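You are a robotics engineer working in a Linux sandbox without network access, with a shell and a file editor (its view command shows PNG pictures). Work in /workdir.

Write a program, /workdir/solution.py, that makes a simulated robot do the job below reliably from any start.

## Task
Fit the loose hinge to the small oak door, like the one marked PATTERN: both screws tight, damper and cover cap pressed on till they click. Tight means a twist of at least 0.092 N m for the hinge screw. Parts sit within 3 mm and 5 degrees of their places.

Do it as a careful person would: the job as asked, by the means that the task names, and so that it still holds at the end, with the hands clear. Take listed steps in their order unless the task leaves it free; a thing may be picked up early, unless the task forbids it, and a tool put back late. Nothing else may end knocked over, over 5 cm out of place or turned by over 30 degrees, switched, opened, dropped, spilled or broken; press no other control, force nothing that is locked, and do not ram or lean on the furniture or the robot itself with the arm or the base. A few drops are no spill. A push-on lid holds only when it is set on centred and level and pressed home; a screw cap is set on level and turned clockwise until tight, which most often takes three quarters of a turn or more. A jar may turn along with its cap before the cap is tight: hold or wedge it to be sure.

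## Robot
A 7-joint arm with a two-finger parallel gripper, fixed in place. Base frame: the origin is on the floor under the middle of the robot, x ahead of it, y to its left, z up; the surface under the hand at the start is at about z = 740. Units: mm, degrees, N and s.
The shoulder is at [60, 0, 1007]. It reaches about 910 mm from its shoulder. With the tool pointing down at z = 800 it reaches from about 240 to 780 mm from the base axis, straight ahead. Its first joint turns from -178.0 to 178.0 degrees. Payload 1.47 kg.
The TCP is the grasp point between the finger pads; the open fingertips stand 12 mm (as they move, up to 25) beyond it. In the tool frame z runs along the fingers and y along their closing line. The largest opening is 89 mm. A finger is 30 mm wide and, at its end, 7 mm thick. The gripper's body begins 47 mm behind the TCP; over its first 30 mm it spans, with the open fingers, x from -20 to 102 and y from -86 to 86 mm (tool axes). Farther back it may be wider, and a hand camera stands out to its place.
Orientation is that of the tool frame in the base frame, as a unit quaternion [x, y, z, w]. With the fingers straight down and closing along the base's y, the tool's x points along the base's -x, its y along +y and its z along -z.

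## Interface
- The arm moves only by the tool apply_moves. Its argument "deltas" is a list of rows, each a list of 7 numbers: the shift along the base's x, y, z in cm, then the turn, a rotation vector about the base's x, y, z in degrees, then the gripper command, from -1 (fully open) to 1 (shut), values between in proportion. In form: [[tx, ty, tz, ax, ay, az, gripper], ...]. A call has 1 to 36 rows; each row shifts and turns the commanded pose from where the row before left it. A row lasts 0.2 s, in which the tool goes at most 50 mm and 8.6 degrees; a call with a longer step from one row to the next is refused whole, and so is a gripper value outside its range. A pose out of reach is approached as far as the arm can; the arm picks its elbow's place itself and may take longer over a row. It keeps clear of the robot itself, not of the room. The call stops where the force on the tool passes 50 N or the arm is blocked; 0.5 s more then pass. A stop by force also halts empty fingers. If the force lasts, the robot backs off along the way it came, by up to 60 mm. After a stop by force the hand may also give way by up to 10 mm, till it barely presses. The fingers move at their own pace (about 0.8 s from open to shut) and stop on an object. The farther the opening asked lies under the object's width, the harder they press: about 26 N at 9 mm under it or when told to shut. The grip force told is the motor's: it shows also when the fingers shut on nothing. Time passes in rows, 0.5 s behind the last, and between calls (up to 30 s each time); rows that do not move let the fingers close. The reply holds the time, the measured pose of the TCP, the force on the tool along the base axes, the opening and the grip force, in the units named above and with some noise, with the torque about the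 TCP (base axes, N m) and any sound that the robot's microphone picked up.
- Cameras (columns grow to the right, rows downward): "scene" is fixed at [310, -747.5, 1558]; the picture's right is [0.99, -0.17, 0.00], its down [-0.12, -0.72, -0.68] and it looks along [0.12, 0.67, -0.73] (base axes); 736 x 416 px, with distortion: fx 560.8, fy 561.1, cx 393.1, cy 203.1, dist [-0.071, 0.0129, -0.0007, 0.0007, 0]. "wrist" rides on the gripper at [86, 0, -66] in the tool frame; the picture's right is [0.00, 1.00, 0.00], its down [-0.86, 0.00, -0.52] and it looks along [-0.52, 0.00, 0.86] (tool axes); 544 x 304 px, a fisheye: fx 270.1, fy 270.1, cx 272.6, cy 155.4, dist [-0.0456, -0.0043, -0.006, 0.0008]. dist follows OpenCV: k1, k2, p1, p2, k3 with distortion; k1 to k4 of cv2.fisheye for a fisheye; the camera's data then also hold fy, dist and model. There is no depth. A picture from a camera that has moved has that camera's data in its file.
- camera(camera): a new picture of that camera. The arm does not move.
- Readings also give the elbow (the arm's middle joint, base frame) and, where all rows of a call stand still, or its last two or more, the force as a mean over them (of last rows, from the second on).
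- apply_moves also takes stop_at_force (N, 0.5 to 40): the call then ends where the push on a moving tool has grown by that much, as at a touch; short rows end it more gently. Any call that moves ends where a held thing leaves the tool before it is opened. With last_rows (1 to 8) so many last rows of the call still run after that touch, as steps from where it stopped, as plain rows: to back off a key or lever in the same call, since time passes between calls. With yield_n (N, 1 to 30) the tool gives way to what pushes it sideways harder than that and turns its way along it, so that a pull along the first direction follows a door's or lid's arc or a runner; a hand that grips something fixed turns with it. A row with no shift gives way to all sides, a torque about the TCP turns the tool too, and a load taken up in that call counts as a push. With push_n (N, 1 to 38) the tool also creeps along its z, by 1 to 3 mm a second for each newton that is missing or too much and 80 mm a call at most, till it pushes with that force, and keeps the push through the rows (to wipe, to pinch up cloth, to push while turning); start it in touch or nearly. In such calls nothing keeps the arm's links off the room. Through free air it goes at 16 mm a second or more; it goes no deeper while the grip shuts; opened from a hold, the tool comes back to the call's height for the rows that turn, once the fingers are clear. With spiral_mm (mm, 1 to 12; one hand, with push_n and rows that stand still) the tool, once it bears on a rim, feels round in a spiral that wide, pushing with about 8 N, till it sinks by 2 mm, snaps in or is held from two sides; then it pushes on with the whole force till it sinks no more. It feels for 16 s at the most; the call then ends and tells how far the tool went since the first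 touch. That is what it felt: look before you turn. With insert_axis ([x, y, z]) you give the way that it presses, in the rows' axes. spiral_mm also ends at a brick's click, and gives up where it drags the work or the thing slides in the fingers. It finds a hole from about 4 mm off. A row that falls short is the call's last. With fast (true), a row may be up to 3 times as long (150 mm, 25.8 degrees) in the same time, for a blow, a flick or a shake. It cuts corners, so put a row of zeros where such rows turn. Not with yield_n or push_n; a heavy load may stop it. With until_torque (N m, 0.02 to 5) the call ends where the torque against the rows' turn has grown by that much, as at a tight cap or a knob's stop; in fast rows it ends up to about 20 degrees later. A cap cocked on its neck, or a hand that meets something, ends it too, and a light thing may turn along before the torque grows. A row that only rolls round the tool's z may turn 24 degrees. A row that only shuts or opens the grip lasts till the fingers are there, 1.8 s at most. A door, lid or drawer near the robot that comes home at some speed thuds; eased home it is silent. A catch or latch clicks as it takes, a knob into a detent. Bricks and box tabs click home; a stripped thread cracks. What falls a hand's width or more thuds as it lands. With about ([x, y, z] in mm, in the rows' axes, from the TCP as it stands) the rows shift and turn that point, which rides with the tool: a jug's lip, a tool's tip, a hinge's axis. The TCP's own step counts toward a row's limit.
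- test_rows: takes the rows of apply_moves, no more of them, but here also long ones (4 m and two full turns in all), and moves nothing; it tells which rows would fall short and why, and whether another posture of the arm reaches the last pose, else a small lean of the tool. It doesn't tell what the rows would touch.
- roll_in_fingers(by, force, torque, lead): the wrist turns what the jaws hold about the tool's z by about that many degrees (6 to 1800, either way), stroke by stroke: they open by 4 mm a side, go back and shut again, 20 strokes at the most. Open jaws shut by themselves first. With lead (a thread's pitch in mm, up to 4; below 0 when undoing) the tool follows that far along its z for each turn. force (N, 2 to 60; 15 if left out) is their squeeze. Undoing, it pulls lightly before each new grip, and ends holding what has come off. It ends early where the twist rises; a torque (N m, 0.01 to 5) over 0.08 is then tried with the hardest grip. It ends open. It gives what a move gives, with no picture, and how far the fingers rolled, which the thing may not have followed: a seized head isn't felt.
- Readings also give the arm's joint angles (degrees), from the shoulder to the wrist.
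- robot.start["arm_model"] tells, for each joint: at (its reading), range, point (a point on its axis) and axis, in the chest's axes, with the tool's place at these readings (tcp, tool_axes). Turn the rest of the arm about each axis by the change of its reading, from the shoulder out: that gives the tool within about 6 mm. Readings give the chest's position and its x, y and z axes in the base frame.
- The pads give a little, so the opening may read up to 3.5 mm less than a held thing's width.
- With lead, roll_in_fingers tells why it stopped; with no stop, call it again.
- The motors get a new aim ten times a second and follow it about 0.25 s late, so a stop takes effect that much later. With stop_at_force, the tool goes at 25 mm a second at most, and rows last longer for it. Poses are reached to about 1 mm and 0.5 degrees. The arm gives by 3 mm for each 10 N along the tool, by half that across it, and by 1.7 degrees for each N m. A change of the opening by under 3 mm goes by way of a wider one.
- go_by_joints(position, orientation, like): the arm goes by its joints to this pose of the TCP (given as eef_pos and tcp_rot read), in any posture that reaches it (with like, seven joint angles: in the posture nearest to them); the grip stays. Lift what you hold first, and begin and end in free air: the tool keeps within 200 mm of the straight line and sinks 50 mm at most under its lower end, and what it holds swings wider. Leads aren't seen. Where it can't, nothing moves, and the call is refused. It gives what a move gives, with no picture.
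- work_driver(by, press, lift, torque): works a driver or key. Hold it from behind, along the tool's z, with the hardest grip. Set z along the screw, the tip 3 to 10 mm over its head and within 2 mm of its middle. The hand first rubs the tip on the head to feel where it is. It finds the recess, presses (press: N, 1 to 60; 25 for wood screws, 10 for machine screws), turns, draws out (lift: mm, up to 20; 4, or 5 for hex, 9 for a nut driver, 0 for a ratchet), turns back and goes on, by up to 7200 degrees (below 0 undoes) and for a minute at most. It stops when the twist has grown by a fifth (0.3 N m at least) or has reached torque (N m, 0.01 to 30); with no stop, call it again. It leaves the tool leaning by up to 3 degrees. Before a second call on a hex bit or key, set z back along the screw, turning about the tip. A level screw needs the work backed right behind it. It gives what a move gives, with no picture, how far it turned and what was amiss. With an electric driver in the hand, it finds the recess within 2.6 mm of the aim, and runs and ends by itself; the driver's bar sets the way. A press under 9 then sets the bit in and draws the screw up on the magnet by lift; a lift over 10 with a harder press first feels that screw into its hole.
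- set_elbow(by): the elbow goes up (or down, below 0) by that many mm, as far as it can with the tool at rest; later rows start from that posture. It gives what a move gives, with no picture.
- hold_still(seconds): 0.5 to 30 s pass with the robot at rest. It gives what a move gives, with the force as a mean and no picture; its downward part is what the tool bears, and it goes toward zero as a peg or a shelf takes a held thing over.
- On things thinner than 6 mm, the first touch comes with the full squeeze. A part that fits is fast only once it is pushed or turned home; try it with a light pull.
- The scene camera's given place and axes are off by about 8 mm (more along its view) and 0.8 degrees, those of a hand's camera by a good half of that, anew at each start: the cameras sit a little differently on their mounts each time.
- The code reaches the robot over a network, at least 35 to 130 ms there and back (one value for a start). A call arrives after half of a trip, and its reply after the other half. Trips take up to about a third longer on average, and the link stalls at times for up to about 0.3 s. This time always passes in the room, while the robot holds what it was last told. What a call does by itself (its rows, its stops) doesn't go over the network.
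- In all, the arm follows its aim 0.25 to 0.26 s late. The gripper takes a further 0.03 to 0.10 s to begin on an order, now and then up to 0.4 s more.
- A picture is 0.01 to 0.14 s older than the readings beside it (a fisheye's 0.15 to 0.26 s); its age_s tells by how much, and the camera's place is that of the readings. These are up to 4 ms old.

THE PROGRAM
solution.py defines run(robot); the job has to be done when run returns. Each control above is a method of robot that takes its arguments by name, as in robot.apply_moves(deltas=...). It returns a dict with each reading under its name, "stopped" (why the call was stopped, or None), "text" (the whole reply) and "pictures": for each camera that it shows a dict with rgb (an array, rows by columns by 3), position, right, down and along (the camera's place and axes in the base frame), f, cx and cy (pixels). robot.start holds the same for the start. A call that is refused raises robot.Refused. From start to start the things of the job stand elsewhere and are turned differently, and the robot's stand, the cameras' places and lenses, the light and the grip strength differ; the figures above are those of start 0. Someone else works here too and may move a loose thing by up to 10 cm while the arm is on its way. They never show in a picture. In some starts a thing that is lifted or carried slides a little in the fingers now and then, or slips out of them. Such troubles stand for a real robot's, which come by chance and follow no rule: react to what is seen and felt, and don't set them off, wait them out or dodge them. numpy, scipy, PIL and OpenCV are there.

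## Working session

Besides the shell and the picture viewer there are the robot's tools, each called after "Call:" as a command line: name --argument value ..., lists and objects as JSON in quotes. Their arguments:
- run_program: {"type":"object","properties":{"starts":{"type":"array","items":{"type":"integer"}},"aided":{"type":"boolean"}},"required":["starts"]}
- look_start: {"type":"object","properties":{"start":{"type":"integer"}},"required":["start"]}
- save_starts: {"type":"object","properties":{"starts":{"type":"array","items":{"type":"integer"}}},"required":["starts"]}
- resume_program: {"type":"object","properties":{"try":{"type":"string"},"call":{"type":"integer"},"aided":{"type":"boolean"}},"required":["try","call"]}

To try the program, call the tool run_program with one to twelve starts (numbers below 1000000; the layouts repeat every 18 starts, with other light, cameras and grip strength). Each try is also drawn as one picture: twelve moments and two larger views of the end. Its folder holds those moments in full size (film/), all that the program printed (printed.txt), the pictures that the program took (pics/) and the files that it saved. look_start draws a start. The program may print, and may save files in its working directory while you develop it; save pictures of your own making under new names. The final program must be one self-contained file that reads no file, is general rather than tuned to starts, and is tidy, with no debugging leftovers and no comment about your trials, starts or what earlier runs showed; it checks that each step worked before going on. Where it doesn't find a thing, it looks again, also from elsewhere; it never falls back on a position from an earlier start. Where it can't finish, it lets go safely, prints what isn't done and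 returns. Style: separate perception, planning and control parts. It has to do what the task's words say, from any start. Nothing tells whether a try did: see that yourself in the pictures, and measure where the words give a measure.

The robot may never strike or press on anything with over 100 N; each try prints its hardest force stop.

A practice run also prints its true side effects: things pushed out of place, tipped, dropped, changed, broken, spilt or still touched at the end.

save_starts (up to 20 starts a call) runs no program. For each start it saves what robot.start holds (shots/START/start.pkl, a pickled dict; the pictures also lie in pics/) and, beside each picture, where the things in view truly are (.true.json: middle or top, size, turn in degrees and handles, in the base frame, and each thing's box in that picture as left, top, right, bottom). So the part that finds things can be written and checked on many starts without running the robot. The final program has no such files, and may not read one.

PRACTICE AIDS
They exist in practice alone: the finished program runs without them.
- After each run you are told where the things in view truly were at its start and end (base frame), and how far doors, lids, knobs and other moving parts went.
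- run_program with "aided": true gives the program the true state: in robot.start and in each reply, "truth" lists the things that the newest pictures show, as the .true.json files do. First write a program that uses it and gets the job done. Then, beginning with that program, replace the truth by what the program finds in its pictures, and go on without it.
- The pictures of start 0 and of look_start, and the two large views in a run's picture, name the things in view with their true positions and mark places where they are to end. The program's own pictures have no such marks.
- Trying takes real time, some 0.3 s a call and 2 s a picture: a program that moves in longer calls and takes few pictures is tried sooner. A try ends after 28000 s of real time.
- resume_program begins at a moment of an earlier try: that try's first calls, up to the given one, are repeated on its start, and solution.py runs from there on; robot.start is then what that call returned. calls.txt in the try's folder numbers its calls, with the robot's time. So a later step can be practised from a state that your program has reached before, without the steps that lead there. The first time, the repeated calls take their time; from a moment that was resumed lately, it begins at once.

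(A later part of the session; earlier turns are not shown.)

```bash
cd /workdir && cat src/40_arm* src/41_worker*
```

```text
# ======================================================================================================================
# Control
# ======================================================================================================================

class Arm:
    """Moves the hand, and keeps track of the pose and the opening that it was last told."""

    def __init__(self, robot):
        self.robot, self.reading, self.camera = robot, robot.start, Camera()
        self.aim, self.opening, self.clicks = self.tool, FULL_GAP, 0

    @property
    def tool(self):
        return pose(self.reading["eef_pos"], Rotation.from_quat(self.reading["tcp_rot"]).as_matrix())

    @property
    def gap(self):
        return self.reading["finger_gap"]

    @property
    def empty(self):
        """Whether the fingers have shut on nothing."""
        return self.gap < 1.5

    @property
    def angles(self):
        return self.reading["joint angles"]

    @property
    def load(self):
        """The upward force on the hand."""
        return self.reading.get("mean force", self.reading["wrist_force"])[2]

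    def _take(self, reply, poses, guarded=False):
        """Take in the reply to a move through the poses; True where it went to its end."""
        self.reading, stopped = reply, reply["stopped"]
        self.clicks += any(sound in reply.get("heard", "") for sound in ("snap", "click"))
        if not stopped and "out of reach" not in reply["text"]:
            self.aim = poses[-1]
            return True
        tool = self.tool
        passed = [self.aim] + [step for pair in zip([self.aim, *poses], poses) for step in between(*pair, 6)]
        nearest = min(passed, key=lambda step: distance(step, tool) + 40 * np.linalg.norm((step - tool)[:3, :3]))
        self.aim = nearest if "the row's line" in (stopped or "") else tool
        if "left the tool" in (stopped or ""):
            raise Trouble("it slipped out of the fingers")
        if not (stopped and guarded):
            raise Trouble(f"the arm did not get there ({stopped or 'out of reach'})")
        return False

    def move(self, *path, step=45, swing=8.4, rest=0, **guard):
        """Follow a path of poses and finger openings, in rows of at most step mm and swing degrees, then rest some rows.

        Returns False where the guard ended the move early.
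        """
        states = [(self.aim, self.opening)]
        for goal in path:
            tool, opening = states[-1]
            if np.isscalar(goal):
                states.append((tool, goal))
            else:
                count = max(distance(tool, goal) / step, norm(rotvec(goal[:3, :3] @ tool[:3, :3].T)) / swing)
                states += [(passed, opening) for passed in between(tool, goal, int(np.ceil(count - 1e-3)))]
        states += states[-1:] * rest
        for at in range(1, len(states), 36):
            tools, openings = zip(*states[at:at + 36])
            rows = [[*((last - first)[:3, 3] / 10).tolist(), *rotvec(last[:3, :3] @ first[:3, :3].T).tolist(),
                     float(np.clip(1 - 2 * opening / FULL_GAP, -1, 1))]
                    for first, last, opening in zip([self.aim, *tools], tools, openings)]
            self.opening = openings[-1]
            if not self._take(self.robot.apply_moves(deltas=rows, **guard), tools, bool(guard)):
                return False
        return True

    def swing(self, path, posture):
        """Go to the path's end by the joints, or along the path where that is refused."""
        try:
            self._take(self.robot.go_by_joints(position=path[-1][:3, 3].tolist(), like=posture.tolist(),
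                                               orientation=Rotation.from_matrix(path[-1][:3, :3]).as_quat().tolist()), path)
        except self.robot.Refused:
            self.move(*path[::3], path[-1])

    def lift(self, height, **options):
        return self.move(shift(z=height) @ self.aim, **options)

    def touch(self, depth, force=4):
        """Go down slowly by at most depth; True at a touch.

        Each stop shifts the commanded pose a little, unannounced; so the aim is first drawn towards the measured pose.
        """
        start, self.aim = self.aim, between(self.aim, self.tool, 2)[0]
        return not self.move(shift(z=-1) @ start, shift(z=-depth) @ start, step=max(0.6, depth / 28), stop_at_force=force)

    def grip(self, opening):
        if opening != self.opening:
            self.move(opening)

    def look(self):
        self.move(self.aim, rest=1)
        return View(self.robot.camera(camera="wrist")["pictures"]["wrist"], self.camera, self.reading["eef_pos"], self.gap)

    def overview(self):
        return View(self.robot.camera(camera="scene")["pictures"]["scene"], Camera())


SURVEY_SPOTS = ((-190, -170), (-190, 90), (-190, 330), (20, 350), (220, 320), (220, 60), (90, -170))
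SEARCH = np.array([pose(0.6 * count ** 0.5 * rot(137.5 * count * Z) @ X) for count in (0, *range(24))])   # an even spiral


class Worker:
    """Looks for things, picks them up, carries them and puts them down."""

    def __init__(self, robot):
        self.arm, self.kinematics = Arm(robot), Kinematics(robot.start)
        self.scene = self.held = self.hold = self.held_width = None
        self.failed_picks, self.troubles_in_hand = [], 0

    def planner(self, without=None):
        return Planner(self.kinematics, self.scene.terrain(without or self.held))

    def travel(self, tool):
        """Go to a pose. A held thing goes slowly and low where the arm allows it, and comes down feeling its way."""
        arm, planner = self.arm, self.planner()
        points, path = hand_points(round(arm.gap)), []
        if self.held:
            points = np.vstack([points, apply(inverse(self.hold), self.held.shape.cloud(8))])
            path = planner.carriage(arm.angles, arm.aim, tool, points)
            arm.move(*path, step=21)
        if not path or self.kinematics.twisted(arm.angles, arm.aim):
            swing, posture = planner.route(arm.angles, arm.aim, tool, points)
            arm.move(swing[0])
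            arm.swing(swing, posture)
        arm.move(tool, **{"step": 5, "stop_at_force": 6} if self.held else {})

    def look_at(self, point, reach, count, twist=0):
        views = []
        for tool in self.planner().views(point, reach, count, twist):
            self.travel(tool)
            self.arm.grip(FULL_GAP)
            views.append(self.arm.look())
        return views

    def survey(self, twist=0):
        return [view for x, y in SURVEY_SPOTS for view in self.look_at(apply(self.scene.jig, (x, y, 25)), 290, 1, twist)]

    def get_bearings(self):
        """Find the jig, calibrate the hand's camera on it, and see roughly where the parts are."""
        views = []
        for attempt in range(4):
            self.scene = Scene(guess_jig([self.arm.overview(), *views])[attempt % 2])
            self.arm.camera.mount = CAMERA_MOUNT
            views = self.look_at(apply(self.scene.jig, (20, 70, 45)), 340, 4, 10 * attempt)
            jig, score = find_jig(views) if views else (None, 0)
            if score > 0.7:
                break
        else:
            raise Trouble("the door in its jig was not found")
        self.scene = Scene(jig)
        views += self.survey()
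        self.arm.camera.tint = table_tint(views, jig)
        close = self.look_at(apply(jig, (-10, 20, 33)), 170, 3)
        self.scene = Scene(calibrate(jig, views + close, (3, 2, 1.5, 1, 1))[0])
        for thing in self.scene.parts:
            thing.frame = next((frame for _, frame in self.scene.candidates(thing, views, 3)), None)

    def leads(self, thing):
        """Frames at which to look for the thing: where it was last seen, round about there, then all over the table."""
        if thing.frame is not None:
            yield thing.frame
            around = self.look_at(thing.middle, 260, 4)
            yield from (frame for _, frame in self.scene.candidates(thing, around, 5)[:2])
        for twist in (0, 20):
            views = self.look_at(apply(self.scene.jig, (20, 70, 45)), 300, 3, twist) + self.survey(twist)
            yield from (frame for _, frame in self.scene.candidates(thing, views, 8)[:4])

    def locate(self, thing):
        """Measure in close views where the thing is."""
        best = (0, None)
        for lead in self.leads(thing):
            point = apply(lead, thing.shape.middle)
            views = self.look_at(point, 150 + thing.shape.size / 3, 3)
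            best = max([best, *self.scene.candidates(thing, views, 2, point)], key=score_of)
            if best[0] > thing.sure:
                break
        if best[0] < 0.75 * thing.sure:
            self.scene.misses.clear()
            raise Trouble(f"the {thing.shape.name} was not found")
        thing.frame = best[1]

    def choose(self, thing, grips, suits):
        """The best grip that has not failed there yet and whose hold suits what is to follow, or None."""
        def failed(tool):
            return any(distance(tool, other) < 2.5 and np.abs(tool - other)[:3, :3].max() < 0.1 for other in self.failed_picks)

        possible = self.planner(thing).grips(thing, grips)
        return next((grip for grip in possible if not failed(thing.frame @ grip.hold) and suits(grip.hold)), None)

    def close_in(self, thing, hover):
        """Go to the hover pose, and make sure that the thing is still below."""
        self.travel(hover)
        views, frame = best_views([self.arm.look()], thing.middle, self.scene.terrain(thing)), thing.frame
        if views and not shows(views, thing.shape, frame):
            self.locate(thing)
            if distance(thing.frame, frame) > 3:
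                raise Trouble(f"the {thing.shape.name} is no longer where it was")
            self.travel(hover)

    def pick(self, thing, grip, exact=True):
        arm, tool = self.arm, thing.frame @ grip.hold
        arm.grip(grip.width + grip.spare)
        self.close_in(thing, backed_off(tool, grip.hover))
        arm.grip(grip.width + grip.spare)
        self.failed_picks.append(tool)
        grazing = self.scene.terrain(thing).clearance([tool], hand_points(grip.width), 0)[0] < (1 if exact else 3)
        if arm.move(shift(z=3 * grazing) @ tool, step=4, stop_at_force=6) and grazing:
            arm.touch(6, 3)
        if distance(arm.tool, tool) > 4:
            raise Trouble(f"the fingers did not get down to the {thing.shape.name}")
        arm.grip(0)
        if arm.empty:
            self.scene.misses.append(thing.middle)
        if arm.empty or (exact and abs(arm.gap - grip.width) > 2):
            raise Trouble(f"the fingers did not get hold of the {thing.shape.name}")
        self.failed_picks.clear()
        self.held, self.hold, self.held_width = thing, lined_up(inverse(thing.frame) @ arm.tool, thing.shape), grip.width
        self.troubles_in_hand = 0
        arm.lift(12, step=4)

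    def rearrange(self, thing):
        """Move a thing to where it can be taken well, and turn it as far towards upright as one grip allows."""
        planner = self.planner(thing)
        for grips in makeshift_grips(thing):
            if grip := self.choose(thing, grips, lambda hold: planner.parking(thing, lined_up(hold, thing.shape)) is not None):
                self.pick(thing, grip, exact=False)
                return self.park()
        self.failed_picks.clear()
        raise Trouble(f"the {thing.shape.name} cannot be gripped where it is")

    def fetch(self, thing, suits):
        """Pick a located thing up with a hold that suits what is to follow; where none can be had, move it first."""
        for _ in range(5):
            if grip := self.choose(thing, working_grips(thing), suits):
                return self.pick(thing, grip)
            self.rearrange(thing)
            self.locate(thing)
        raise Trouble(f"the {thing.shape.name} does not come to lie well")

    @property
    def held_frame(self):
        return self.arm.tool @ inverse(self.hold)

    def lower(self, frame, start, force):
        """Lower the held thing from start mm over a frame until it bears; returns how far above the frame it stopped."""
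        arm, goal = self.arm, frame @ self.hold
        arm.lift(max(0, goal[2, 3] + start - arm.aim[2, 3]))
        if arm.move(shift(z=start) @ goal, step=5, stop_at_force=6):
            arm.touch(start + 3 + force / 3, force)
        return arm.tool[2, 3] - goal[2, 3]

    def release(self, spare=10, hover=HOVER):
        self.held.frame, self.held = self.held_frame, None
        self.arm.grip(self.arm.gap + spare)
        self.arm.move(backed_off(self.arm.aim, hover), step=12)

    def measure_hold(self, frame):
        """Find out anew how the held thing sits in the fingers, by a look and a touch on bare ground."""
        proving, floor = self.planner().proving(self.held.shape, frame, self.hold)
        self.travel(shift(z=25) @ proving @ self.hold)
        view = self.arm.look()
        if not self.arm.touch(55, 3):
            raise Trouble(f"the {self.held.shape.name} has slid too far in the fingers")
        self.hold = fit_hold(self.held.shape, self.hold, view, (view.tool - self.arm.tool)[2, 3], floor)
        self.arm.lift(10)
        if not self.planner().free([shift(z=1) @ frame @ self.hold], self.held_width, 0)[0]:
            raise Trouble(f"the {self.held.shape.name} has slid too far in the fingers")

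    def approaches(self, frame, hover):
        """Bring the held thing over a frame and yield places to try round it, measuring the hold anew now and then."""
        self.travel(shift(z=hover) @ frame @ self.hold)
        view = self.arm.look()
        if abs(self.arm.gap - self.held_width) > 2.5:
            raise Trouble(f"the {self.held.shape.name} is no longer held properly")
        if shows([view], self.held.shape, self.held_frame):
            yield from frame @ SEARCH[:5]
        for count in (12, len(SEARCH)):
            self.measure_hold(frame)
            self.travel(shift(z=hover) @ frame @ self.hold)
            yield from frame @ SEARCH[:count]
        raise Trouble(f"the {self.held.shape.name} does not go into place")

    def insert(self, frame, start, force, slack):
        """Lower the held thing into a frame, until it bears within slack of it."""
        for place in self.approaches(frame, start + 8):
            if abs(self.lower(place, start, force)) < slack:
                return

    def park(self):
        """Put the held thing down: the screwdriver into its stand, a part on free table, upright if the hold allows."""
        frame = self.planner().parking(self.held, self.hold) if self.troubles_in_hand < 3 else None
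        if frame is None:
            self.travel(self.planner().laying(self.held, self.hold))
            self.arm.touch(80)
            self.release()
        elif self.held is self.scene.driver:
            self.insert(frame, 60, 5, 20)
            self.release(18, 66)
        else:
            self.travel(shift(z=12) @ frame @ self.hold)
            if self.lower(frame, 6, 3) < -3:
                self.arm.touch(HOVER)
            self.release()

    def recover(self):
        """After a Trouble, get the hand empty and clear."""
        arm = self.arm
        with suppress(Trouble):
            arm.move(rest=3)
        if self.held and arm.empty:
            fall = self.scene.terrain(self.held).above(apply(self.held_frame, self.held.shape.middle))
            self.held.frame, self.held = shift(z=5 - fall) @ self.held_frame, None
        if not self.held:
            arm.grip(min(arm.gap + 8, FULL_GAP))
        arm.move(self.kinematics.within_reach(shift(z=15) @ arm.aim), step=8)
        if self.held:
            self.troubles_in_hand += 1
            self.park()

    def withdraw(self, home):
        self.recover()
        self.travel(home)
        self.arm.grip(FULL_GAP)
```

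```bash
cd /workdir && cat src/10_shapes* src/21_parts* src/22_scene* src/23_hold*
```

```text
# ======================================================================================================================
# Shapes of the things
# ======================================================================================================================

@dataclass(frozen=True, eq=False)
class Shape:
    """Boxes (x0, x1, y0, y1, z0, z1), level rings (x, y, z, radius) and rods (end, end, radius) in a thing's frame.

    The bulk is made of further rods, which take up room but give no reliable edges; the hull, if there is one, lists
    the corners of a convex part that shows by its silhouette alone.
    """
    name: str
    boxes: tuple = ()
    rings: tuple = ()
    rods: tuple = ()
    bulk: tuple = ()
    hull: np.ndarray = None
    spacing: float = 2.0

    @cache
    def cloud(self, spacing=1.2):
        """Points that fill the shape."""
        points = [box_points(box, spacing) for box in self.boxes]
        for first, last, radius in self.rods + self.bulk:
            ring = circle(np.subtract(last, first), 1, spacing / radius)[0]
            points += [centre + size * ring for centre in line(first, last, spacing) for size in line(0, radius, spacing)]
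        return np.concatenate(points)

    @cached_property
    def middle(self):
        points = self.cloud(20)
        return (points.min(0) + points.max(0)) / 2

    @cached_property
    def size(self):
        return np.ptp(self.cloud(20), axis=0).max()

    def hides(self, points, eye):
        """Which of the points lie behind the shape, seen from the eye."""
        boxes, sight = np.reshape(self.boxes, (-1, 1, 3, 2)), unit(eye - points)
        crossings = (boxes - points[..., None]) / (sight[..., None] + 1e-9)
        hidden = (crossings.max(3).min(2) > np.maximum(crossings.min(3).max(2), 0.3)).any(0)
        for first, last, radius in self.rods + self.bulk:
            length, axis = norm(np.subtract(last, first)), unit(np.subtract(last, first))
            height, climb = (points - first) @ axis, sight @ axis + 1e-9
            offset, drift = points - first - height[:, None] * axis, sight - climb[:, None] * axis
            near, far = np.sort([-height / climb, (length - height) / climb], 0)
            closest = np.clip(-(offset * drift).sum(1) / (norm(drift) ** 2 + 1e-9), np.maximum(near, 0.3), far)
            hidden |= (far > 0.3) & (norm(offset + closest[:, None] * drift) < radius - 0.2)
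        return hidden

    @cached_property
    def creases(self):
        """Points and directions of the rings and of those box edges that don't lie flat in another box's face."""
        boxes, parts = np.reshape(self.boxes, (-1, 3, 2)), []
        for box in boxes:
            for first, last in itertools.combinations(np.array(list(itertools.product(*box)), float), 2):
                if np.count_nonzero(first - last) == 1:
                    points, directions = stroke(first, last, self.spacing)
                    round_about = points[:, None, None] + box_points((-0.01, 0.01) * 3, 1)[:, None]
                    filled = ((round_about > boxes[..., 0]) & (round_about < boxes[..., 1])).all(3).any(2).sum(1)
                    parts.append((points[filled % 4 > 0], directions[filled % 4 > 0]))
        for *centre, radius in self.rings:
            ring, directions = circle(Z, radius, 2)
            parts.append((ring + centre, directions))
        return parts

    def outline(self, eye):
        """Points on the edges that show from the eye, and the edges' directions there."""
        parts = list(self.creases)
        for *ends, radius in self.rods:
            first, last = np.array(ends, float)
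            side = radius * unit(np.cross(last - first, eye - first))
            for end, other, offset in ((first, last, side), (last, first, -side)):
                ring, directions = circle(end - other, radius, self.spacing)
                shown = ((eye - end) @ (end - other) > 0) | (ring @ (eye - end) > 0)
                parts += [(end + ring[shown], directions[shown]), stroke(end + offset, other + offset, self.spacing)]
        points, directions = map(np.concatenate, zip(*parts))
        shown = ~self.hides(points, eye)
        parts = [(points[shown], directions[shown])] + ([] if self.hull is None else silhouette(self.hull, eye))
        return map(np.concatenate, zip(*parts))


def line(first, last, spacing):
    return np.linspace(first, last, int(np.linalg.norm(np.subtract(last, first)) / spacing) + 2)


def stroke(first, last, spacing):
    """Points between two ends, and the direction at each."""
    points = line(first, last, spacing)
    return (points[1:] + points[:-1]) / 2, unit(np.diff(points, axis=0))


def silhouette(corners, eye):
    """The strokes that bound a convex body, seen from the eye."""
    seen = (corners - eye) @ np.linalg.svd([corners.mean(0) - eye])[2].T
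    rim = corners[cv2.convexHull(np.float32(seen[:, 1:] / seen[:, :1]), returnPoints=False)[:, 0]]
    return [stroke(first, last, 2) for first, last in zip(rim, np.roll(rim, 1, 0))]


def circle(axis, radius, spacing):
    """Points round the origin and the directions along the circle."""
    axis = unit(np.asarray(axis, float))
    angles = np.linspace(0, 360, max(12, int(2 * np.pi * radius / spacing)), endpoint=False)
    spokes = rot(angles[:, None] * axis) @ unit(np.cross(axis, Y))
    return radius * spokes, np.cross(axis, spokes)


def box_points(box, spacing):
    return lattice(*(line(low, high, spacing) for low, high in np.reshape(box, (3, 2)))).reshape(-1, 3)


def over(points, boxes):
    """Which of the points lie over any of the boxes."""
    x, y, _ = points.T
    return np.any([(box[0] < x) & (x < box[1]) & (box[2] < y) & (y < box[3]) for box in boxes], 0)


# The jig's frame has its origin on the table under the door's cup hole, y towards the PATTERN hinge, z up.
TABLE_HEIGHT = 740
JIG = Shape("jig", spacing=6, rings=((0, 0, 30.5, 17.1), (6, 24, 30.5, 2.3), (6, -24, 30.5, 2.3)), boxes=(
    (-22.6, 124.8, -58.2, 238.2, 12, 30.4),   # door
    (-86, 141.3, -75.3, 255.3, 1.2, 12),      # base board
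    (-85.3, -64.6, -75, 255, 12, 38.2),       # front rail
    (124.9, 140.7, -75, 255, 12, 28),         # back rail
    (10.3, 90.3, -75, -59, 12, 30.5),         # side blocks
    (10.3, 90.3, 238.8, 255, 12, 30.5),
    (38.5, 62.5, -75.3, -46, 31.5, 33.5),     # clamps
    (38.5, 62.5, 225.6, 255.3, 31.5, 33.5),
    (-84.8, 56.5, -155.3, -104.8, 1, 13.8),   # stand of the screwdriver
    (15.5, 56, -155, -105, 13.8, 60.4),
    (5, 145.8, 290, 350.6, 1.2, 6),           # rest for the hinge
    (35.2, 50.5, 290, 350.6, 6, 22.4)))
TABLE = (-355, 465, -400, 425)
KEEP_OUT = ((68, 176, -600, -199, 0, 19), (69, 165, -600, -204, 0, 42), (69, 130, -600, -303, 0, 54),   # the lamp board
            (197, 415, -600, -242, 0, 330))                                                            # and its sign
CLAMPS = ((33, 68, -80, -41), (33, 68, 220, 260))   # these glint like screws
# Where a part that slips out would be hard to get at: the cups, the hinges, the slot behind the front rail, the stand.
PITFALLS = ((-22, 20, -20, 20), (-22, 20, 160, 200), (-95, 25, -40, 40), (-95, 25, 140, 220), (-70, -20, -75, 255),
            (-90, 90, -190, -75), (0, 75, -170, -90))
WAYPOINTS = ((-120, -60, 0), (-120, 80, 0), (-120, 270, 0), (45, 0, 0), (45, 80, 0), (60, 260, 0), (120, -60, 0))
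HINGE_PLACE, PATTERN_PLACE = shift(0, 0, 31.5), shift(0, 180, 31.5)
SCREW_PLACES = shift(6, 24, 35), shift(6, -24, 35)
DRIVER_PLACE = shift(35.5, -130, 6) @ turn(z=22.5)

# The hinge's frame has its origin in the middle of the cup, level with the flange's underside; the arm points to -x.
HINGE = Shape("hinge", rods=(((0, 0, 0), (0, 0, 0.7), 18.7),), bulk=(((0, 0, -11.5), (0, 0, 0), 17), ((-10, 0, 3), (-15, 0, 8), 5)),
              boxes=((-90, -15.1, -9, 9, 8.2, 21.1), (-3.2, 16.1, -32.1, -9.2, 0.6, 1.5), (-3.2, 16.1, 9.2, 32.1, 0.6, 1.5),
                     (10.8, 16.1, -9.2, 9.2, 0.6, 1.5)),
              rings=((-31, 0, 21.1, 3.5), (-70, 0, 21.1, 3.5), (-50, 0, 21.4, 3.6), (6, 24, 1.5, 2.7), (6, -24, 1.5, 2.7)))
SCREW = Shape("screw", rods=(((0, 0, -15), (0, 0, -1.5), 2.6), ((0, 0, -1.5), (0, 0, 1.6), 4.6)), spacing=1)
DAMPER = Shape("damper", rods=(((14, 0, 15), (27, 0, 15), 2.8), ((27, 0, 15), (30, 0, 15), 4.3)), boxes=(
    (-13.9, 13.9, -11.9, 11.9, 9.6, 20.3), (-13.9, 13.9, -11.9, -9.6, 0, 9.6), (-13.9, 13.9, 9.6, 11.9, 0, 9.6)))
CAP = Shape("cover cap", boxes=(
    (-16.8, 16.8, -11.8, 11.8, 8.6, 12.3), (-16.8, 16.8, -11.8, -9.9, 0, 8.6), (-16.8, 16.8, 9.9, 11.8, 0, 8.6)))
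HANDLE = np.array([rot(angle * Z) @ (radius, 0, z) for angle in np.arange(22.5, 360, 45)
                   for z, radius in ((102.6, 12.4), (115, 14.1), (163.6, 14.1), (170.6, 12.2), (174, 7.4))])
DRIVER = Shape("screwdriver", rods=(((0, 0, 0), (0, 0, 80), 2.8), ((0, 0, 82), (0, 0, 102.6), 10.3)),
               bulk=(((0, 0, 103), (0, 0, 174), 14),), hull=HANDLE)
DAMPER_PLACE, CAP_PLACE = shift(-31, 0, 12.6), shift(-70, 0, 12.6)

# How each thing can rest on a level surface; upright first, upside down last.
SCREW_LYING, DRIVER_LYING = turn(y=80), turn(y=90)
CLIP_RESTS = (turn(), turn(y=-90), turn(x=90), turn(x=-90), turn(x=180))
RESTS = {HINGE: (turn(y=-14),), SCREW: (turn(), SCREW_LYING), DAMPER: CLIP_RESTS, CAP: CLIP_RESTS, DRIVER: (DRIVER_LYING,)}

CAMERA_TILT = 31.1
CAMERA_MOUNT = shift(86, 0, -66) @ turn(y=-CAMERA_TILT) @ turn(z=90)
FULL_GAP = 89


def fingertip(gap):
    """How far the fingertips stand beyond the TCP."""
    return np.interp(gap, [24, 40, 60, FULL_GAP], [25, 24, 20.7, 12])


def finger_boxes(gap):
    tip, inner = fingertip(gap), gap / 2
    return [(-15, 15, *sorted((side * inner, side * (inner + thickness))), tip - far, tip - near)
            for side in (1, -1) for thickness, near, far in ((7, 0, 11), (14, 11, 42), (21, 42, 58), (42, 58, 80))]


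@cache
def hand_points(gap):
    """Points of the fingers, their links, the gripper's body with its camera, and the wrist."""
    links = 58 + gap / 3
    body = ((-9, 9, -links, links, -77, -40), (-32, 32, -56, 56, -100, -46), (-40, 40, -56, 56, -185, -100),
            (-61, -30, -20, 20, -125, -84), (37, 114, -16, 16, -135, -66), (-41, 41, -41, 41, -300, -185))
    return np.concatenate([box_points(box, 4 + (box[3] - box[2]) / 3) for box in finger_boxes(gap)]
                          + [box_points(box, 21) for box in body])


def disc(radius, thickness=-1):
    size = int(np.ceil(radius))
    return cv2.circle(np.zeros((2 * size + 1,) * 2, np.uint8), (size, size), int(round(radius)), 1, thickness)


def brass_cue(colours, scale):
    """A small yellow spot with grey all round it: the adjusting screw on the hinge's arm."""
    yellow = blur(colours[..., 1], 0.8 * scale)
    return (yellow - cv2.dilate(yellow, disc(6.5 * scale, 1))) / 0.12


def blue_cue(colours, scale):
    return blur(np.clip((-colours[..., 1] - colours[..., 2] - 0.2) / 0.25, 0, 1), 6 * scale)


def orange_cue(colours, scale):
    return blur(np.clip(np.minimum(colours[..., 2] - 0.38, colours[..., 1] - 0.15) / 0.12, 0, 1), 11 * scale)


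def patches(image, length):
    """What is left of the image without all that runs on straight for the given length."""
    size, background = int(length / 2), 0
    for angle in np.radians(np.arange(0, 180, 15)):
        end = np.rint(size * np.array([np.cos(angle), np.sin(angle)])).astype(int)
        bar = cv2.line(np.zeros((2 * size + 1,) * 2, np.uint8), size - end, size + end, 1)
        background = np.maximum(background, cv2.morphologyEx(image, cv2.MORPH_OPEN, bar))
    return np.maximum(image - background, 0)


def greyness(colours):
    return np.clip((0.25 - norm(colours[..., 1:])) / 0.1, 0, 1)


def dark_cue(colours, scale):
    """A grey patch of the cap's size that is darker than the surface round it."""
    dark = patches(6 - blur(colours[..., 0], scale), 52 * scale)
    return 1.5 * blur(np.minimum(dark / 0.3, 1) * greyness(colours), 7 * scale)


def glint_cue(colours, scale):
    """A small patch of fine grey detail."""
    detail = blur(norm(colours - blur(colours, 1.5 * scale)), 1.5 * scale)
    return blur(np.clip((patches(detail, 26 * scale) - 0.005) / 0.04, 0, 1.5) * greyness(colours), 2.5 * scale)


def spot(views, cue, heights, plausible):
    """Points that stand out by the cue in several views, best first, with their votes."""
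    maps, points = [], []
    for view in views:
        scale = view.focal[0] * -view.frame[2, 2] / (view.eye[2] - heights[0] - 10)
        response = (cue(view.true_colours, scale) * view.open).astype(np.float32)
        rows, columns = np.nonzero((response == cv2.dilate(response, np.ones((9, 9)))) & (response > 0.1))
        best = np.argsort(-response[rows, columns])[:60]
        rays = view.rays(np.vstack([np.c_[columns[best], rows[best]], view.centre]))
        points.append(view.eye + rays[:, None] * ((heights - view.eye[2]) / rays[:, 2:])[..., None])
        maps.append(np.clip(response, 0, 1))
    points = np.concatenate(points).reshape(-1, 3)
    points = points[plausible(points)]
    weights = np.array([view.sample(view.open, points) * view.scale(points) ** 2 for view in views])
    weights /= weights.max(0) + 1e-9
    values = np.sqrt([view.sample(response, points) for view, response in zip(views, maps)])
    votes = ((weights * values).sum(0) / np.maximum(weights.sum(0) + 0.2, 2)) ** 2
    found = []
    while len(found) < 8 and votes.max(initial=0) > 0.06:
        found.append((points[votes.argmax()], votes.max()))
        votes[norm((points - found[-1][0])[:, :2]) < 14] = 0
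    return found


def table_tint(views, jig):
    """The tint that the bare table has in these pictures."""
    points = apply(jig, box_points((-250, 300, -100, 400, 0, 0), 20))
    points = points[Terrain(jig).above(points, 30) > -1]
    tints = np.concatenate([view.sample(view.colours, points)[view.sample(view.open, points) == 1] for view in views])
    return np.median(tints, 0) * np.float32([0, 1, 1])


def best_views(views, point, terrain, count=5):
    """The nearest views that have the point in sight."""
    clear = [view for view in views if view.sample(view.open, point) > 0.5
             and terrain.above(line(point + 5 * Z, view.eye, 4)).min() > 0]
    return sorted(clear, key=lambda view: -view.scale(point))[:count]


def best_of(shape, groups, views, slack, spread):
    """Align the best frames out of groups of similar ones; returns the best score and its frame."""
    scores = [edge_scores(shape, frames, views, slack) for frames in groups]
    results = []
    for index in np.argsort([-score.max() for score in scores])[:4]:
        frame = align(shape, groups[index][scores[index].argmax()], views, spread, np.linspace(1 + 2 * slack, 1, 5))
        results.append((edge_scores(shape, [frame], views)[0], frame))
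    return max(results, key=score_of)


def fit_hinge(views, brass, _floor):
    """The hinge's score and frame, given the place of its brass screw."""
    leans = [turn(z=yaw) @ turn(y=pitch) @ turn(x=roll) @ shift(50, 0, -21.4)
             for yaw in (-4, 0, 4) for pitch in (10, 0, -8, -16, -26) for roll in range(-36, 37, 12)]
    groups = [pose(brass) @ turn(z=heading) @ np.array(leans) for heading in range(0, 360, 12)]
    return best_of(HINGE, groups, views, 1.2, (3, 3, 3, 10, 10, 5))


def fit_driver(stand, views, handle, _floor):
    """The screwdriver's score and frame, given a point in its handle: in the stand, or else fallen over."""
    *aside, height = apply(inverse(stand), handle)
    if norm(aside) < 18 and height > 105:
        return 1, align(DRIVER, stand, views, (0.2, 0.2, 0, 1.5, 1.5, 10), (8, 6, 4, 3, 2, 1), stand @ shift(z=30))
    leans = [turn(y=lean) @ shift(x, y, -z) for lean in range(50, 116, 4) for x in (-8, 0, 8) for y in (-3, 0, 3)
             for z in range(115, 166, 10)]
    groups = np.array([pose(handle) @ turn(z=heading) @ np.array(leans) for heading in range(0, 360, 4)])
    frame = max((best_of(DRIVER, third, views, 2, (8, 8, 8, 5, 5, 5)) for third in np.split(groups, 3)), key=score_of)[1]
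    frame = pose(frame[:3, 3]) @ turn(z=bearing(frame[:3, 2])) @ turn(y=angle_between(frame[:3, 2], Z))
    return edge_scores(DRIVER, [frame], views)[0], frame


def resting(shape, rest):
    """The frame of a shape that rests, turned by rest, on the plane z = 0 with its middle over the origin."""
    return shift(*-apply(rest, shape.middle)[:2], -apply(rest, shape.cloud())[:, 2].min()) @ rest


def level_shifts(radius, step):
    return np.array([pose(offset) for offset in box_points((-radius, radius) * 2 + (0, 0), step)[::2]])


def fit_clip(shape, radius, views, point, floor):
    """The score and frame of the damper or cap that rests on a level floor within radius of the point."""
    feet = level_shifts(radius, radius / 7) @ shift(*point[:2], floor)
    rests = [resting(shape, rest) for rest in RESTS[shape]]
    groups = [feet @ turn(z=heading) @ rest for rest in rests for heading in range(0, 360, 10)]
    return best_of(shape, groups, views, radius / 14, (3, 3, 0, 0, 0, 10))


SCREW_CORE = np.concatenate([circle(Z, radius, 2)[0] + height * Z for height, radius in (
    (-13.5, 1.8), (-11, 1.8), (-8.5, 1.8), (-6, 1.8), (-3.5, 1.8), (-1, 3.9), (0, 3.9), (1, 3.7), (1.5, 2))])


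def screw_scorer(views, point):
    """Scores frames near the point by their edges and by the shine of bare metal, which a shadow lacks."""
    shines = []
    for view in views:
        bright = cv2.morphologyEx(view.colours[..., 0], cv2.MORPH_TOPHAT, disc(5 * view.scale(point)))
        shines.append(np.clip((bright - 0.03) / 0.2, 0, 1) * greyness(view.true_colours) * view.open)

    def scores(frames, slack=0.3):
        cores = np.array([apply(frame, SCREW_CORE) for frame in frames])
        shine = np.mean([view.sample(image, cores).mean(1) for view, image in zip(views, shines)], 0)
        return edge_scores(SCREW, frames, views, slack) + shine

    return scores


def fit_screw(views, point, floor):
    """The score and frame of a screw that stands or lies on a level floor near the point."""
    scores, feet = screw_scorer(views, point), level_shifts(8.5, 1.4) @ shift(*point[:2], floor)

    def best(frames):
        return max(zip(scores(frames), frames), key=score_of)

    def polished(frame):
        anchor = pose(apply(frame, SCREW.middle))
        return best(np.concatenate([level_shifts(1.2, 0.35) @ anchor @ turn(z=yaw) @ inverse(anchor) @ frame
                                    for yaw in (-6, -3, 0, 3, 6)]))

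    standing = best(feet @ resting(SCREW, turn()))
    lying = max((best(feet @ turn(z=heading) @ resting(SCREW, SCREW_LYING)) for heading in range(0, 360, 10)), key=score_of)
    return max(polished(standing[1]), polished(lying[1]), key=score_of)


@dataclass(eq=False)
class Thing:
    """A loose thing: how it is recognised, and where it is (None if not known)."""
    shape: Shape
    cue: Callable
    cue_heights: tuple
    fit: Callable
    sure: float
    frame: np.ndarray = None

    @property
    def middle(self):
        return apply(self.frame, self.shape.middle)

    @property
    def upright(self):
        return self.frame[2, 2] > 0.6


class Scene:
    """What is known of the table: the jig and the loose things."""

    def __init__(self, jig):
        self.jig = jig
        self.hinge = Thing(HINGE, brass_cue, (5, 45), fit_hinge, 1.2)
        self.damper = Thing(DAMPER, blue_cue, (8, 20), partial(fit_clip, DAMPER, 14), 1.2)
        self.cap = Thing(CAP, dark_cue, (4, 14), partial(fit_clip, CAP, 21), 1.25)
        self.screws = [Thing(SCREW, glint_cue, (2, 14), fit_screw, 1.4) for _ in SCREW_PLACES]
        self.parts = [self.hinge, self.damper, self.cap, *self.screws]
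        self.driver = Thing(DRIVER, orange_cue, (10, 110), partial(fit_driver, jig @ DRIVER_PLACE), 1.35, jig @ DRIVER_PLACE)
        self.misses = []   # points at which the fingers shut on nothing

    def terrain(self, without=None):
        pattern = self.jig @ PATTERN_PLACE
        placed = [(HINGE, pattern), (DAMPER, pattern @ DAMPER_PLACE), (CAP, pattern @ CAP_PLACE)]
        placed += [(thing.shape, thing.frame) for thing in (*self.parts, self.driver) if thing is not without]
        return Terrain(self.jig, [apply(frame, shape.cloud()) for shape, frame in placed if frame is not None])

    def sightings(self, thing, views):
        """Points where these views may show the thing, best first, with their votes."""
        bare, known, (low, high) = Terrain(self.jig), self.terrain(thing), thing.cue_heights

        def plausible(points):
            local, height = apply(inverse(self.jig), points), bare.above(points)
            missed = sum(norm((points - miss)[:, :2]) < 15 for miss in self.misses)
            return (over(local, [TABLE]) & ~over(local, KEEP_OUT + CLAMPS) & (low <= height) & (height <= high)
                    & (known.above(points, 5) == bare.above(points, 5)) & (missed < 2))

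        return spot(views, thing.cue, self.jig[2, 3] + np.arange(low, high + 40, 2.0), plausible)

    def candidates(self, thing, views, count, near=None):
        """The evidence and the frame for each of the thing's best sightings, all over or near a point; the best first."""
        sightings = [(point, vote) for point, vote in self.sightings(thing, views)
                     if near is None or norm((point - near)[:2]) < 20 + thing.shape.size / 3]
        bare, known, results = Terrain(self.jig), self.terrain(thing), []
        for point, vote in sightings[:count]:
            if clear := best_views(views, point, known):
                score, frame = thing.fit(clear, point, point[2] - bare.above(point))
                results.append((score + vote, frame))
        return sorted(results, key=score_of, reverse=True)


def shows(views, shape, frame):
    """Whether the pictures show the shape at that frame."""
    return edge_scores(shape, level_shifts(1, 0.5) @ frame, views, 0.3).max() > 0.2


def fit_hold(shape, hold, view, descent, floor):
    """The hold on a thing that may have slid between the pads.

    One picture does not tell how far off the thing is; that follows from its meeting the floor after a descent.
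    """
    frame, pads = view.tool @ inverse(hold), view.tool @ shift(z=18)
    forwards = unit(np.cross(pads[:3, 1], Z))
    slides = np.array([pose(along * forwards + across * pads[:3, 1]) for along in line(-30, 30, 0.4) for across in (-0.5, 0, 0.5)])
    results = []
    for pitch in range(-60, 61):
        pivoted = nudge(frame, (0, 0, 0, 0, pitch, 0), pads)
        frames = slides @ shift(z=floor + descent - apply(pivoted, shape.cloud(8))[:, 2].min()) @ pivoted
        scores = edge_scores(shape, frames, [view], 0.3) - 0.03 * abs(pitch) ** 0.5
        results.append((scores.max(), frames[scores.argmax()]))
    return inverse(max(results, key=score_of)[1]) @ view.tool
```

```bash
cd /workdir && cat src/31* src/32* src/33*
```

```text
class Terrain:
    """How high things stand over each spot of the table. What clears it also clears it anywhere straight above."""
    CELL, SIZE = 1.5, 1000

    def __init__(self, jig, clouds=()):
        self.jig, self.to_jig = jig, inverse(jig)
        self.heights = np.zeros((self.SIZE, self.SIZE), np.float32)
        for x0, x1, y0, y1, _, top in JIG.boxes + KEEP_OUT:
            (i0, i1), (j0, j1) = self._cells(np.array([[x0, y0], [x1, y1]]))
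            patch = self.heights[i0:i1 + 1, j0:j1 + 1]
            np.maximum(patch, top, out=patch)
        for cloud in clouds:
            points = apply(self.to_jig, cloud)
            np.maximum.at(self.heights, self._cells(points), points[:, 2])
        self.widened = {0: self.heights}

    def _cells(self, points):
        cells = np.clip(np.rint(points[..., :2] / self.CELL).astype(int) + self.SIZE // 2, 0, self.SIZE - 1)
        return cells[..., 0], cells[..., 1]

    def above(self, points, margin=0):
        """How far the points are above all that stands within margin of them."""
        if margin not in self.widened:
            width = 2 * int(np.ceil(margin / self.CELL)) + 1
            self.widened[margin] = cv2.dilate(self.heights, cv2.getStructuringElement(cv2.MORPH_ELLIPSE, (width, width)))
        points = apply(self.to_jig, points)
        return points[..., 2] - self.widened[margin][self._cells(points)]

    def clearance(self, frames, points, margin):
        """For each frame, the least height over the terrain of points that ride with it."""
        return np.array([self.above(apply(frame, points), margin).min() for frame in frames])


HOVER = 32


@dataclass(frozen=True, eq=False)
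class Grip:
    """A way to hold a thing: the tool's pose in the thing's frame, its width there, the spare opening, and a cost."""
    hold: np.ndarray
    width: float
    spare: float
    cost: float
    hover: float = HOVER


def pinch(heading, pitch):
    """The tool's pose for closed fingers whose lowest corner is at z = 0, their pads' lower part round the z axis."""
    side, inset = (1 if pitch >= 0 else -1), 15 - abs(pitch) / 3
    return turn(z=heading) @ pose(-side * inset * X, hand_down(0, pitch)) @ shift(15 * side, 0, -fingertip(0))


def pinches(width, spots, headings, pitches, spares):
    """Grips at spots (x, z of the fingers' lowest corner, cost); upright ones and wide openings cost least."""
    return [Grip(shift(x, 0, z) @ pinch(heading, pitch), width, spare, cost + abs(pitch) + spares[0] - spare)
            for (x, z, cost), heading, pitch, spare in itertools.product(spots, headings, pitches, spares)]


def in_rest(rest, grips):
    """Grips that were laid out level round a thing that rests turned."""
    return [replace(grip, hold=inverse(rest) @ grip.hold) for grip in grips]


PITCHES = (0, 10, -10, 20, -20, 30, -30, 42, -42)
GRIPS = {
    HINGE: pinches(18, [(x, z, abs(x + 42) / 2 + 2 * abs(z - 6)) for x in (-35, -42, -50, -60, -70, -80) for z in (2, 6, 9, 12)],
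                   (0, 180), PITCHES, (16, 8)),
    DAMPER: pinches(24, [(0, 3, 0), (0, 9, 6), (-8, 3, 8), (8, 3, 8)], (0, 180), PITCHES, (16, 8)),
    CAP: pinches(24, [(0, 2, 0), (0, 5, 6), (-10, 2, 8), (10, 2, 8)], (0, 180), PITCHES, (16, 8)),
    SCREW: (pinches(9, [(0, -6, 0)], range(0, 360, 15), (0,), (12, 7))
            + pinches(9, [(0, -7, 10)], range(0, 360, 15), PITCHES[1:], (12, 7))),
    DRIVER: [Grip(pose(130 * Z, hand_down(heading, pitch)) @ shift(z=-10), 27, 18, pitch, 66)
             for heading in range(0, 360, 45) for pitch in range(0, 66, 5)]}
# Taken from behind with the hand nearly level, a lying screw points along the fingers.
RAISING_GRIPS = in_rest(SCREW_LYING, pinches(9, [(2.7, -4.5, 0)], (180,), (60,), (12, 7)))
# So does a lying screwdriver; but its length lets the hand set it up with a steeper grip as well.
LIFTING_GRIPS = [Grip(inverse(DRIVER_LYING) @ shift(along, 0, -11) @ pinch(heading, side * pitch), 27, spare, -pitch - spare - 20 * side)
                 for along in (130, 145) for heading, side in ((180, 1), (0, -1)) for pitch in range(0, 61, 10)
                 for spare in (18, 8)]
SHAFT_GRIPS = in_rest(DRIVER_LYING, pinches(6, [(x, z, 3 * z - x) for x in (64, 55, 40, 25) for z in (-7, -4, -2)],
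                                            (0, 180), PITCHES, (12, 7)))


def working_grips(thing):
    """Grips with which the thing, as it rests, can be put into its place."""
    return GRIPS[thing.shape] if thing.upright else RAISING_GRIPS if thing.shape is SCREW else []


def levelled(thing, heading):
    """The frame and size of the thing as it rests, on z = 0 round the z axis, with x towards the heading."""
    rest = turn(z=-heading) @ pose(rotation=thing.frame[:3, :3])
    points = apply(rest, thing.shape.cloud(8))
    size = np.ptp(points, axis=0)
    return pose(-points.min(0) - size * [0.5, 0.5, 0]) @ rest, size


def tipping_grips(thing):
    """Slanted grips that let the hand tip a thing over by a right angle: onto its underside, or from its back onto its end."""
    rest, (length, width, _) = levelled(thing, bearing(-thing.frame[:3, 2 if thing.frame[2, 2] > -0.6 else 0]))
    return in_rest(rest, pinches(round(width), [(length / 2 - 22.5, 2, 0)], (0,), (55,), (14, 7))
                   + pinches(round(width), [(length / 2 - 23.2, 2, 0)], (180,), (-35,), (14, 7)))


def grabs(thing):
    """Grips from all round, which leave it to the closing fingers to line the thing up."""
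    grips, height = [], 0.6 if thing.shape is SCREW else 2.5
    for heading in range(0, 360, 10):
        rest, (length, width, _) = levelled(thing, heading)
        spots = [(x, height, 4 * width + abs(x) / 2) for x in np.linspace(-1, 1, 9) * (length / 4 + 9)]
        grips += in_rest(rest, pinches(round(width), spots, (0,), (0,), (12, 6))
                         + pinches(round(width), spots[4:5], (0,), (20, -20, 42, -42), (12, 6)))
    return grips


def askew(grips, yaws):
    """The grips with the hand leant sideways and turned."""
    tips = shift(z=fingertip(0))
    return [replace(grip, cost=grip.cost + 2 * abs(roll) + abs(yaw),
                    hold=grip.hold @ tips @ turn(x=roll) @ turn(z=yaw) @ shift(z=-abs(roll) / 4) @ inverse(tips))
            for grip in grips for roll in (0, 12, -12, 24, -24) for yaw in yaws]


def makeshift_grips(thing):
    """Sets of grips with which to move a thing to a better place, the best set first."""
    if thing.shape is DRIVER:
        return [LIFTING_GRIPS, SHAFT_GRIPS, askew(LIFTING_GRIPS + SHAFT_GRIPS, (0,))]
    if thing.shape is HINGE:
        return [GRIPS[HINGE], askew(GRIPS[HINGE], (0, 25, -25))]
    all_round = grabs(thing)
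    return [working_grips(thing) or tipping_grips(thing), all_round, askew(all_round[1::2], (0,))]


def lined_up(hold, shape):
    """The hold after the pads have centred the thing and turned it flat against them."""
    held = inverse(hold)
    if shape.boxes:
        across = max(np.vstack([held[:3, :3].T, -held[:3, :3].T]), key=lambda axis: axis[1])
    else:
        across = unit(Y - held[1, 2] * held[:3, 2]) if abs(held[1, 2]) < 0.8 else Y
    swing = unit(np.cross(across, Y)) * angle_between(across, Y)
    held = nudge(held, (0, 0, 0, *swing), shift(z=fingertip(0) - 6))
    return inverse(shift(y=-apply(held, shape.middle)[1]) @ held)


def backed_off(tool, height):
    """The pose from which the fingers come down on a thing: above, but with no shift along their closing line."""
    return pose(height * unit(Z - tool[2, 1] * tool[:3, 1])) @ tool


def viewing_pose(target, reach, side, tilt, heading):
    """The tool pose that puts the camera at reach from the target, tilted from straight above towards side."""
    rotation = rot(tilt * rot(side * Z) @ Y) @ hand_down(heading, CAMERA_TILT)
    return pose(target - rotation @ apply(CAMERA_MOUNT, reach * Z), rotation)


def between(first, last, count):
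    """Poses evenly spaced on the straight way from first to last; first is left out."""
    swing = rotvec(last[:3, :3] @ first[:3, :3].T)
    return [pose(first[:3, 3] + part * (last - first)[:3, 3], rot(part * swing) @ first[:3, :3])
            for part in np.arange(1, count + 1) / count]


def detour(jig, start, end):
    """The corners of a short way between two points that keeps off the pitfalls as far as it can."""
    def cost(way):
        steps = np.concatenate([line(first, last, 2) for first, last in zip(way, way[1:])])
        return len(steps) + 4 * sum(over(steps, [box]).sum() for box in PITFALLS)

    start, end = apply(inverse(jig), [start, end]) * [1, 1, 0]
    ways = ([start, *via, end] for count in range(4) for via in itertools.permutations(WAYPOINTS, count))
    return apply(jig, min(ways, key=cost))


class Planner:
    """Chooses views, ways, grips and strokes for one state of the table."""

    def __init__(self, kinematics, terrain):
        self.kinematics, self.terrain = kinematics, terrain

    def reaches(self, tools, like=None):
        angles, reached = self.kinematics.solve(tools, like)
        return reached & (self.terrain.above(self.kinematics.forearm(angles), 12).min(1) > 0)

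    def free(self, tools, gap, margin=1.5):
        """Which of the poses the arm can take with the hand clear of everything."""
        free = self.terrain.clearance(tools, hand_points(gap), margin) > 0
        if free.any():
            free[free] = self.reaches(np.asarray(tools)[free])
        return free

    def views(self, target, reach, count, twist=0):
        """Tool poses that see the target from directions as different as the arm and the surroundings allow."""
        sights = [(0, 0)] + [(side + twist, tilt) for tilt in (18, 36) for side in range(0, 360, 30)]
        options = list(itertools.product((0, 60, 130), sights, np.arange(-120, 121, 40) + twist))
        for way in range(0, 400, 40):
            aim, azimuth = target + way * self.kinematics.easier(target), self.kinematics.azimuth(target)
            tools = np.array([viewing_pose(aim, reach + more, azimuth + side, tilt, azimuth + heading)
                              for more, (side, tilt), heading in options])
            lean = angle_between(tools[:, :3, 2], -Z)
            cost = lean / 6 + [more / 5 + abs(heading) / 30 for more, _, heading in options]
            usable = (lean < 48) & (self.terrain.clearance(tools, hand_points(FULL_GAP), 12) > 15)
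            usable[usable] = self.free(tools[usable], FULL_GAP)
            if usable.any():
                break
        else:
            return []
        tools, eyes = tools[usable], (tools[usable] @ CAMERA_MOUNT)[:, :3, 3]
        hidden = self.terrain.above(np.linspace(target, eyes, 60)[3:]).min(0) < 0
        cost, directions = cost[usable] + 60 * hidden, unit(eyes - target)
        chosen = [np.argmin(cost + angle_between(directions, Z))]
        while len(chosen) < count:
            apart = np.min([angle_between(directions, directions[index]) for index in chosen], 0)
            chosen.append(np.argmin(cost - apart))
        return list(tools[chosen[::-1]])

    def route(self, angles, start, end, points):
        """The tool's poses in the lowest clear swing by the joints from over start to over end, and the last posture."""
        def clear(tools, margin):
            return self.terrain.clearance(tools, points, margin).min() > margin

        for rise in range(0, 400, 25):
            level = min(start[2, 3], end[2, 3]) + rise
            tops = [tool if tool[2, 3] >= level else self.kinematics.within_reach(shift(z=level - tool[2, 3]) @ tool)
                    for tool in (start, end)]
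            postures = np.linspace(self.kinematics.solve(tops[:1], angles)[0][0], self.kinematics.solve(tops[1:])[0][0], 40)
            swing = [tops[0], *self.kinematics.forward(postures[2:-2])[0], tops[1]]
            slanted = [between(tool, top, 10) for tool, top in zip((start, end), tops) if norm((top - tool)[:2, 3]) > 1]
            if (clear(swing, 12) and all(clear(tools, 0) for tools in slanted)
                    and self.terrain.above(self.kinematics.forearm(postures), 12).min() > 0):
                return swing, postures[-1]
        raise Trouble("there is no clear way for the arm")

    def carriage(self, angles, start, end, points):
        """Tool poses that lead low over the ground from start to end; none if out of reach or if the wrist might flip."""
        first, last = self.kinematics.solve([start], angles)[0][0], self.kinematics.solve([end])[0][0]
        way = detour(self.terrain.jig, start[:3, 3], end[:3, 3])
        for corners in (way, way[[0, -1]]):
            ways = np.r_[0, np.cumsum(norm(np.diff(corners, axis=0)))]
            postures = np.linspace(first, last, int(max(ways[-1] / 16, np.abs(last - first).max() / 6)) + 2)
            tools, steps = self.kinematics.forward(postures)[0], np.arange(len(postures))
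            tools[:, :3, 3] = np.transpose([np.interp(steps / steps[-1] * ways[-1], ways, axis) for axis in corners.T])
            tools[0], tools[-1] = start, end
            lowest = tools[:, 2, 3] + 8 - self.terrain.clearance(tools, points, 12)
            lowest[[0, -1]] = np.maximum(lowest, tools[:, 2, 3])[[0, -1]]
            tools[:, 2, 3] = (lowest - 12 * np.maximum(np.abs(steps - steps[:, None]) - 1, 0)).max(1)
            if first[5] * last[5] > 0 and self.reaches(tools, postures).all():
                return list(tools)
        return []

    def grips(self, thing, grips):
        """Those of the grips that can be taken on the thing where it is, best first."""
        if not grips:
            return
        tools = thing.frame @ np.array([grip.hold for grip in grips])
        sweeps = (apply(tool, np.vstack([hand_points(grip.width), hand_points(grip.width + grip.spare)]))
                  for tool, grip in zip(tools, grips))
        tight = np.array([[self.terrain.above(sweep, margin).min() <= 0 for margin in (1.5, 4.5, 12)] for sweep in sweeps])
        cost = (tight @ [0, 12, 4] + [grip.cost for grip in grips] + angle_between(tools[:, :3, 2], -Z) / 5
                + np.abs(wrap(heading_of(tools) - self.kinematics.azimuth(thing.middle))) / 30)
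        order = [index for index in np.argsort(cost) if not tight[index, 0]]
        for at in range(0, len(order), 60):
            batch = order[at:at + 60]
            hovers = [backed_off(tools[index], grips[index].hover) for index in batch]
            yield from (grips[index] for index in np.compress(self.reaches(tools[batch]) & self.reaches(hovers), batch))

    def stroke(self, frame, hold, gap):
        """The longest run of clockwise turns about the frame's z that the hand can make with this hold."""
        turns = self.kinematics.azimuth(frame[:3, 3]) - heading_of(frame @ hold) + np.arange(150, -151, -7.5)
        tools = np.array([frame @ turn(z=angle) @ hold for angle in turns])
        free = self.free(tools, gap) & self.reaches(shift(z=15) @ tools)
        free[1:] &= np.abs(np.diff(self.kinematics.solve(tools)[0], axis=0)).max(1) < 45
        runs = [list(run) for usable, run in itertools.groupby(range(len(turns)), lambda index: free[index]) if usable]
        return turns[max(runs, key=len, default=[])]

    def level_spots(self, near, room):
        """Spots with that much bare, level ground round them; near ones that are easy to reach come first."""
        x0, x1, _, y1 = TABLE
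        spots = apply(self.terrain.jig, box_points((x0 + 70, x1 - 70, -170, y1 - 70, 0, 0), 25))
        spots[:, 2] -= self.terrain.above(spots)
        around = np.concatenate([circle(Z, radius, 15)[0] for radius in line(5, room, 15)])
        spots = spots[np.abs(self.terrain.above(spots[:, None] + around, 12)).max(1) < 1]
        awkward = np.maximum(np.abs(self.kinematics.radius(spots) - 520) - 70, 0)
        return spots[np.argsort(norm(spots - near) + 2 * awkward)]

    def proving(self, shape, frame, hold):
        """A frame, turned like the given one, in which the held thing just touches bare ground; and that ground's height."""
        spots, cloud = self.level_spots(frame[:3, 3], 32), shape.cloud(8) @ frame[:3, :3].T
        for spot in sorted(spots, key=lambda spot: -round(spot[2])):
            proving = pose(spot - cloud[:, 2].min() * Z, frame[:3, :3])
            if (self.terrain.above(cloud + proving[:3, 3], 12).min() > -1
                    and self.free([shift(z=height) @ proving @ hold for height in (3, HOVER)], 40).all()):
                return proving, spot[2]
        raise Trouble("there is no bare ground within reach")

    def parking_spots(self, thing):
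        spots = self.level_spots(thing.middle, min(thing.shape.size / 2 + 25, 80))
        return spots[apply(self.terrain.to_jig, spots)[:, 2] < 1][:60:6]

    def stand(self, hold):
        """The least turned frame in which the screwdriver can be set into its stand with this hold, or None."""
        frames = self.terrain.jig @ DRIVER_PLACE @ np.array([turn(z=yaw) for yaw in sorted(range(-180, 180, 45), key=abs)])
        return next(iter(frames[self.free(frames @ hold, 45) & self.reaches(shift(z=66) @ frames @ hold)]), None)

    def parking(self, thing, hold):
        """A frame for the thing, as upright as the hold allows, from which it can be taken well; or None."""
        if thing.shape is DRIVER and hold[2, 3] > HANDLE[:, 2].min():
            return self.stand(hold)
        rests = [rest for rest in (resting(thing.shape, rest) for rest in RESTS[thing.shape])
                 if (rest @ hold)[2, 2] < -0.45 and apply(rest @ hold, hand_points(20))[:, 2].min() > -2]
        for rest in rests:
            for spot in self.parking_spots(thing):
                inwards = pose(spot) @ turn(z=self.kinematics.azimuth(spot) + 180)
                frames = np.array([inwards @ turn(z=angle) @ rest for angle in sorted(range(-180, 180, 30), key=abs)])
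                for frame in frames[self.free(shift(z=2) @ frames @ hold, 40) & self.reaches(shift(z=HOVER) @ frames @ hold)]:
                    parked = replace(thing, frame=frame)
                    if next(self.grips(parked, makeshift_grips(parked)[0]), None):
                        return frame
        return None

    def laying(self, thing, hold):
        """The tool pose over free table that, once lowered, leaves the held thing the least way to topple."""
        cloud, options = apply(inverse(hold), thing.shape.cloud(8)), []
        for spot, pitch in itertools.product(self.parking_spots(thing), range(-40, 61, 20)):
            rotation = hand_down(self.kinematics.azimuth(spot), pitch)
            middle, bottom = rotation @ cloud.mean(0), (np.vstack([cloud, hand_points(40)]) @ rotation[2]).min()
            tool = pose(spot - (middle[0], middle[1], bottom - 40), rotation)
            if self.free([tool, shift(z=-38) @ tool], 40).all():
                options.append((middle[2] - bottom, tool))
        if not options:
            raise Trouble("there is no free table within reach")
        return min(options, key=score_of)[1]
```

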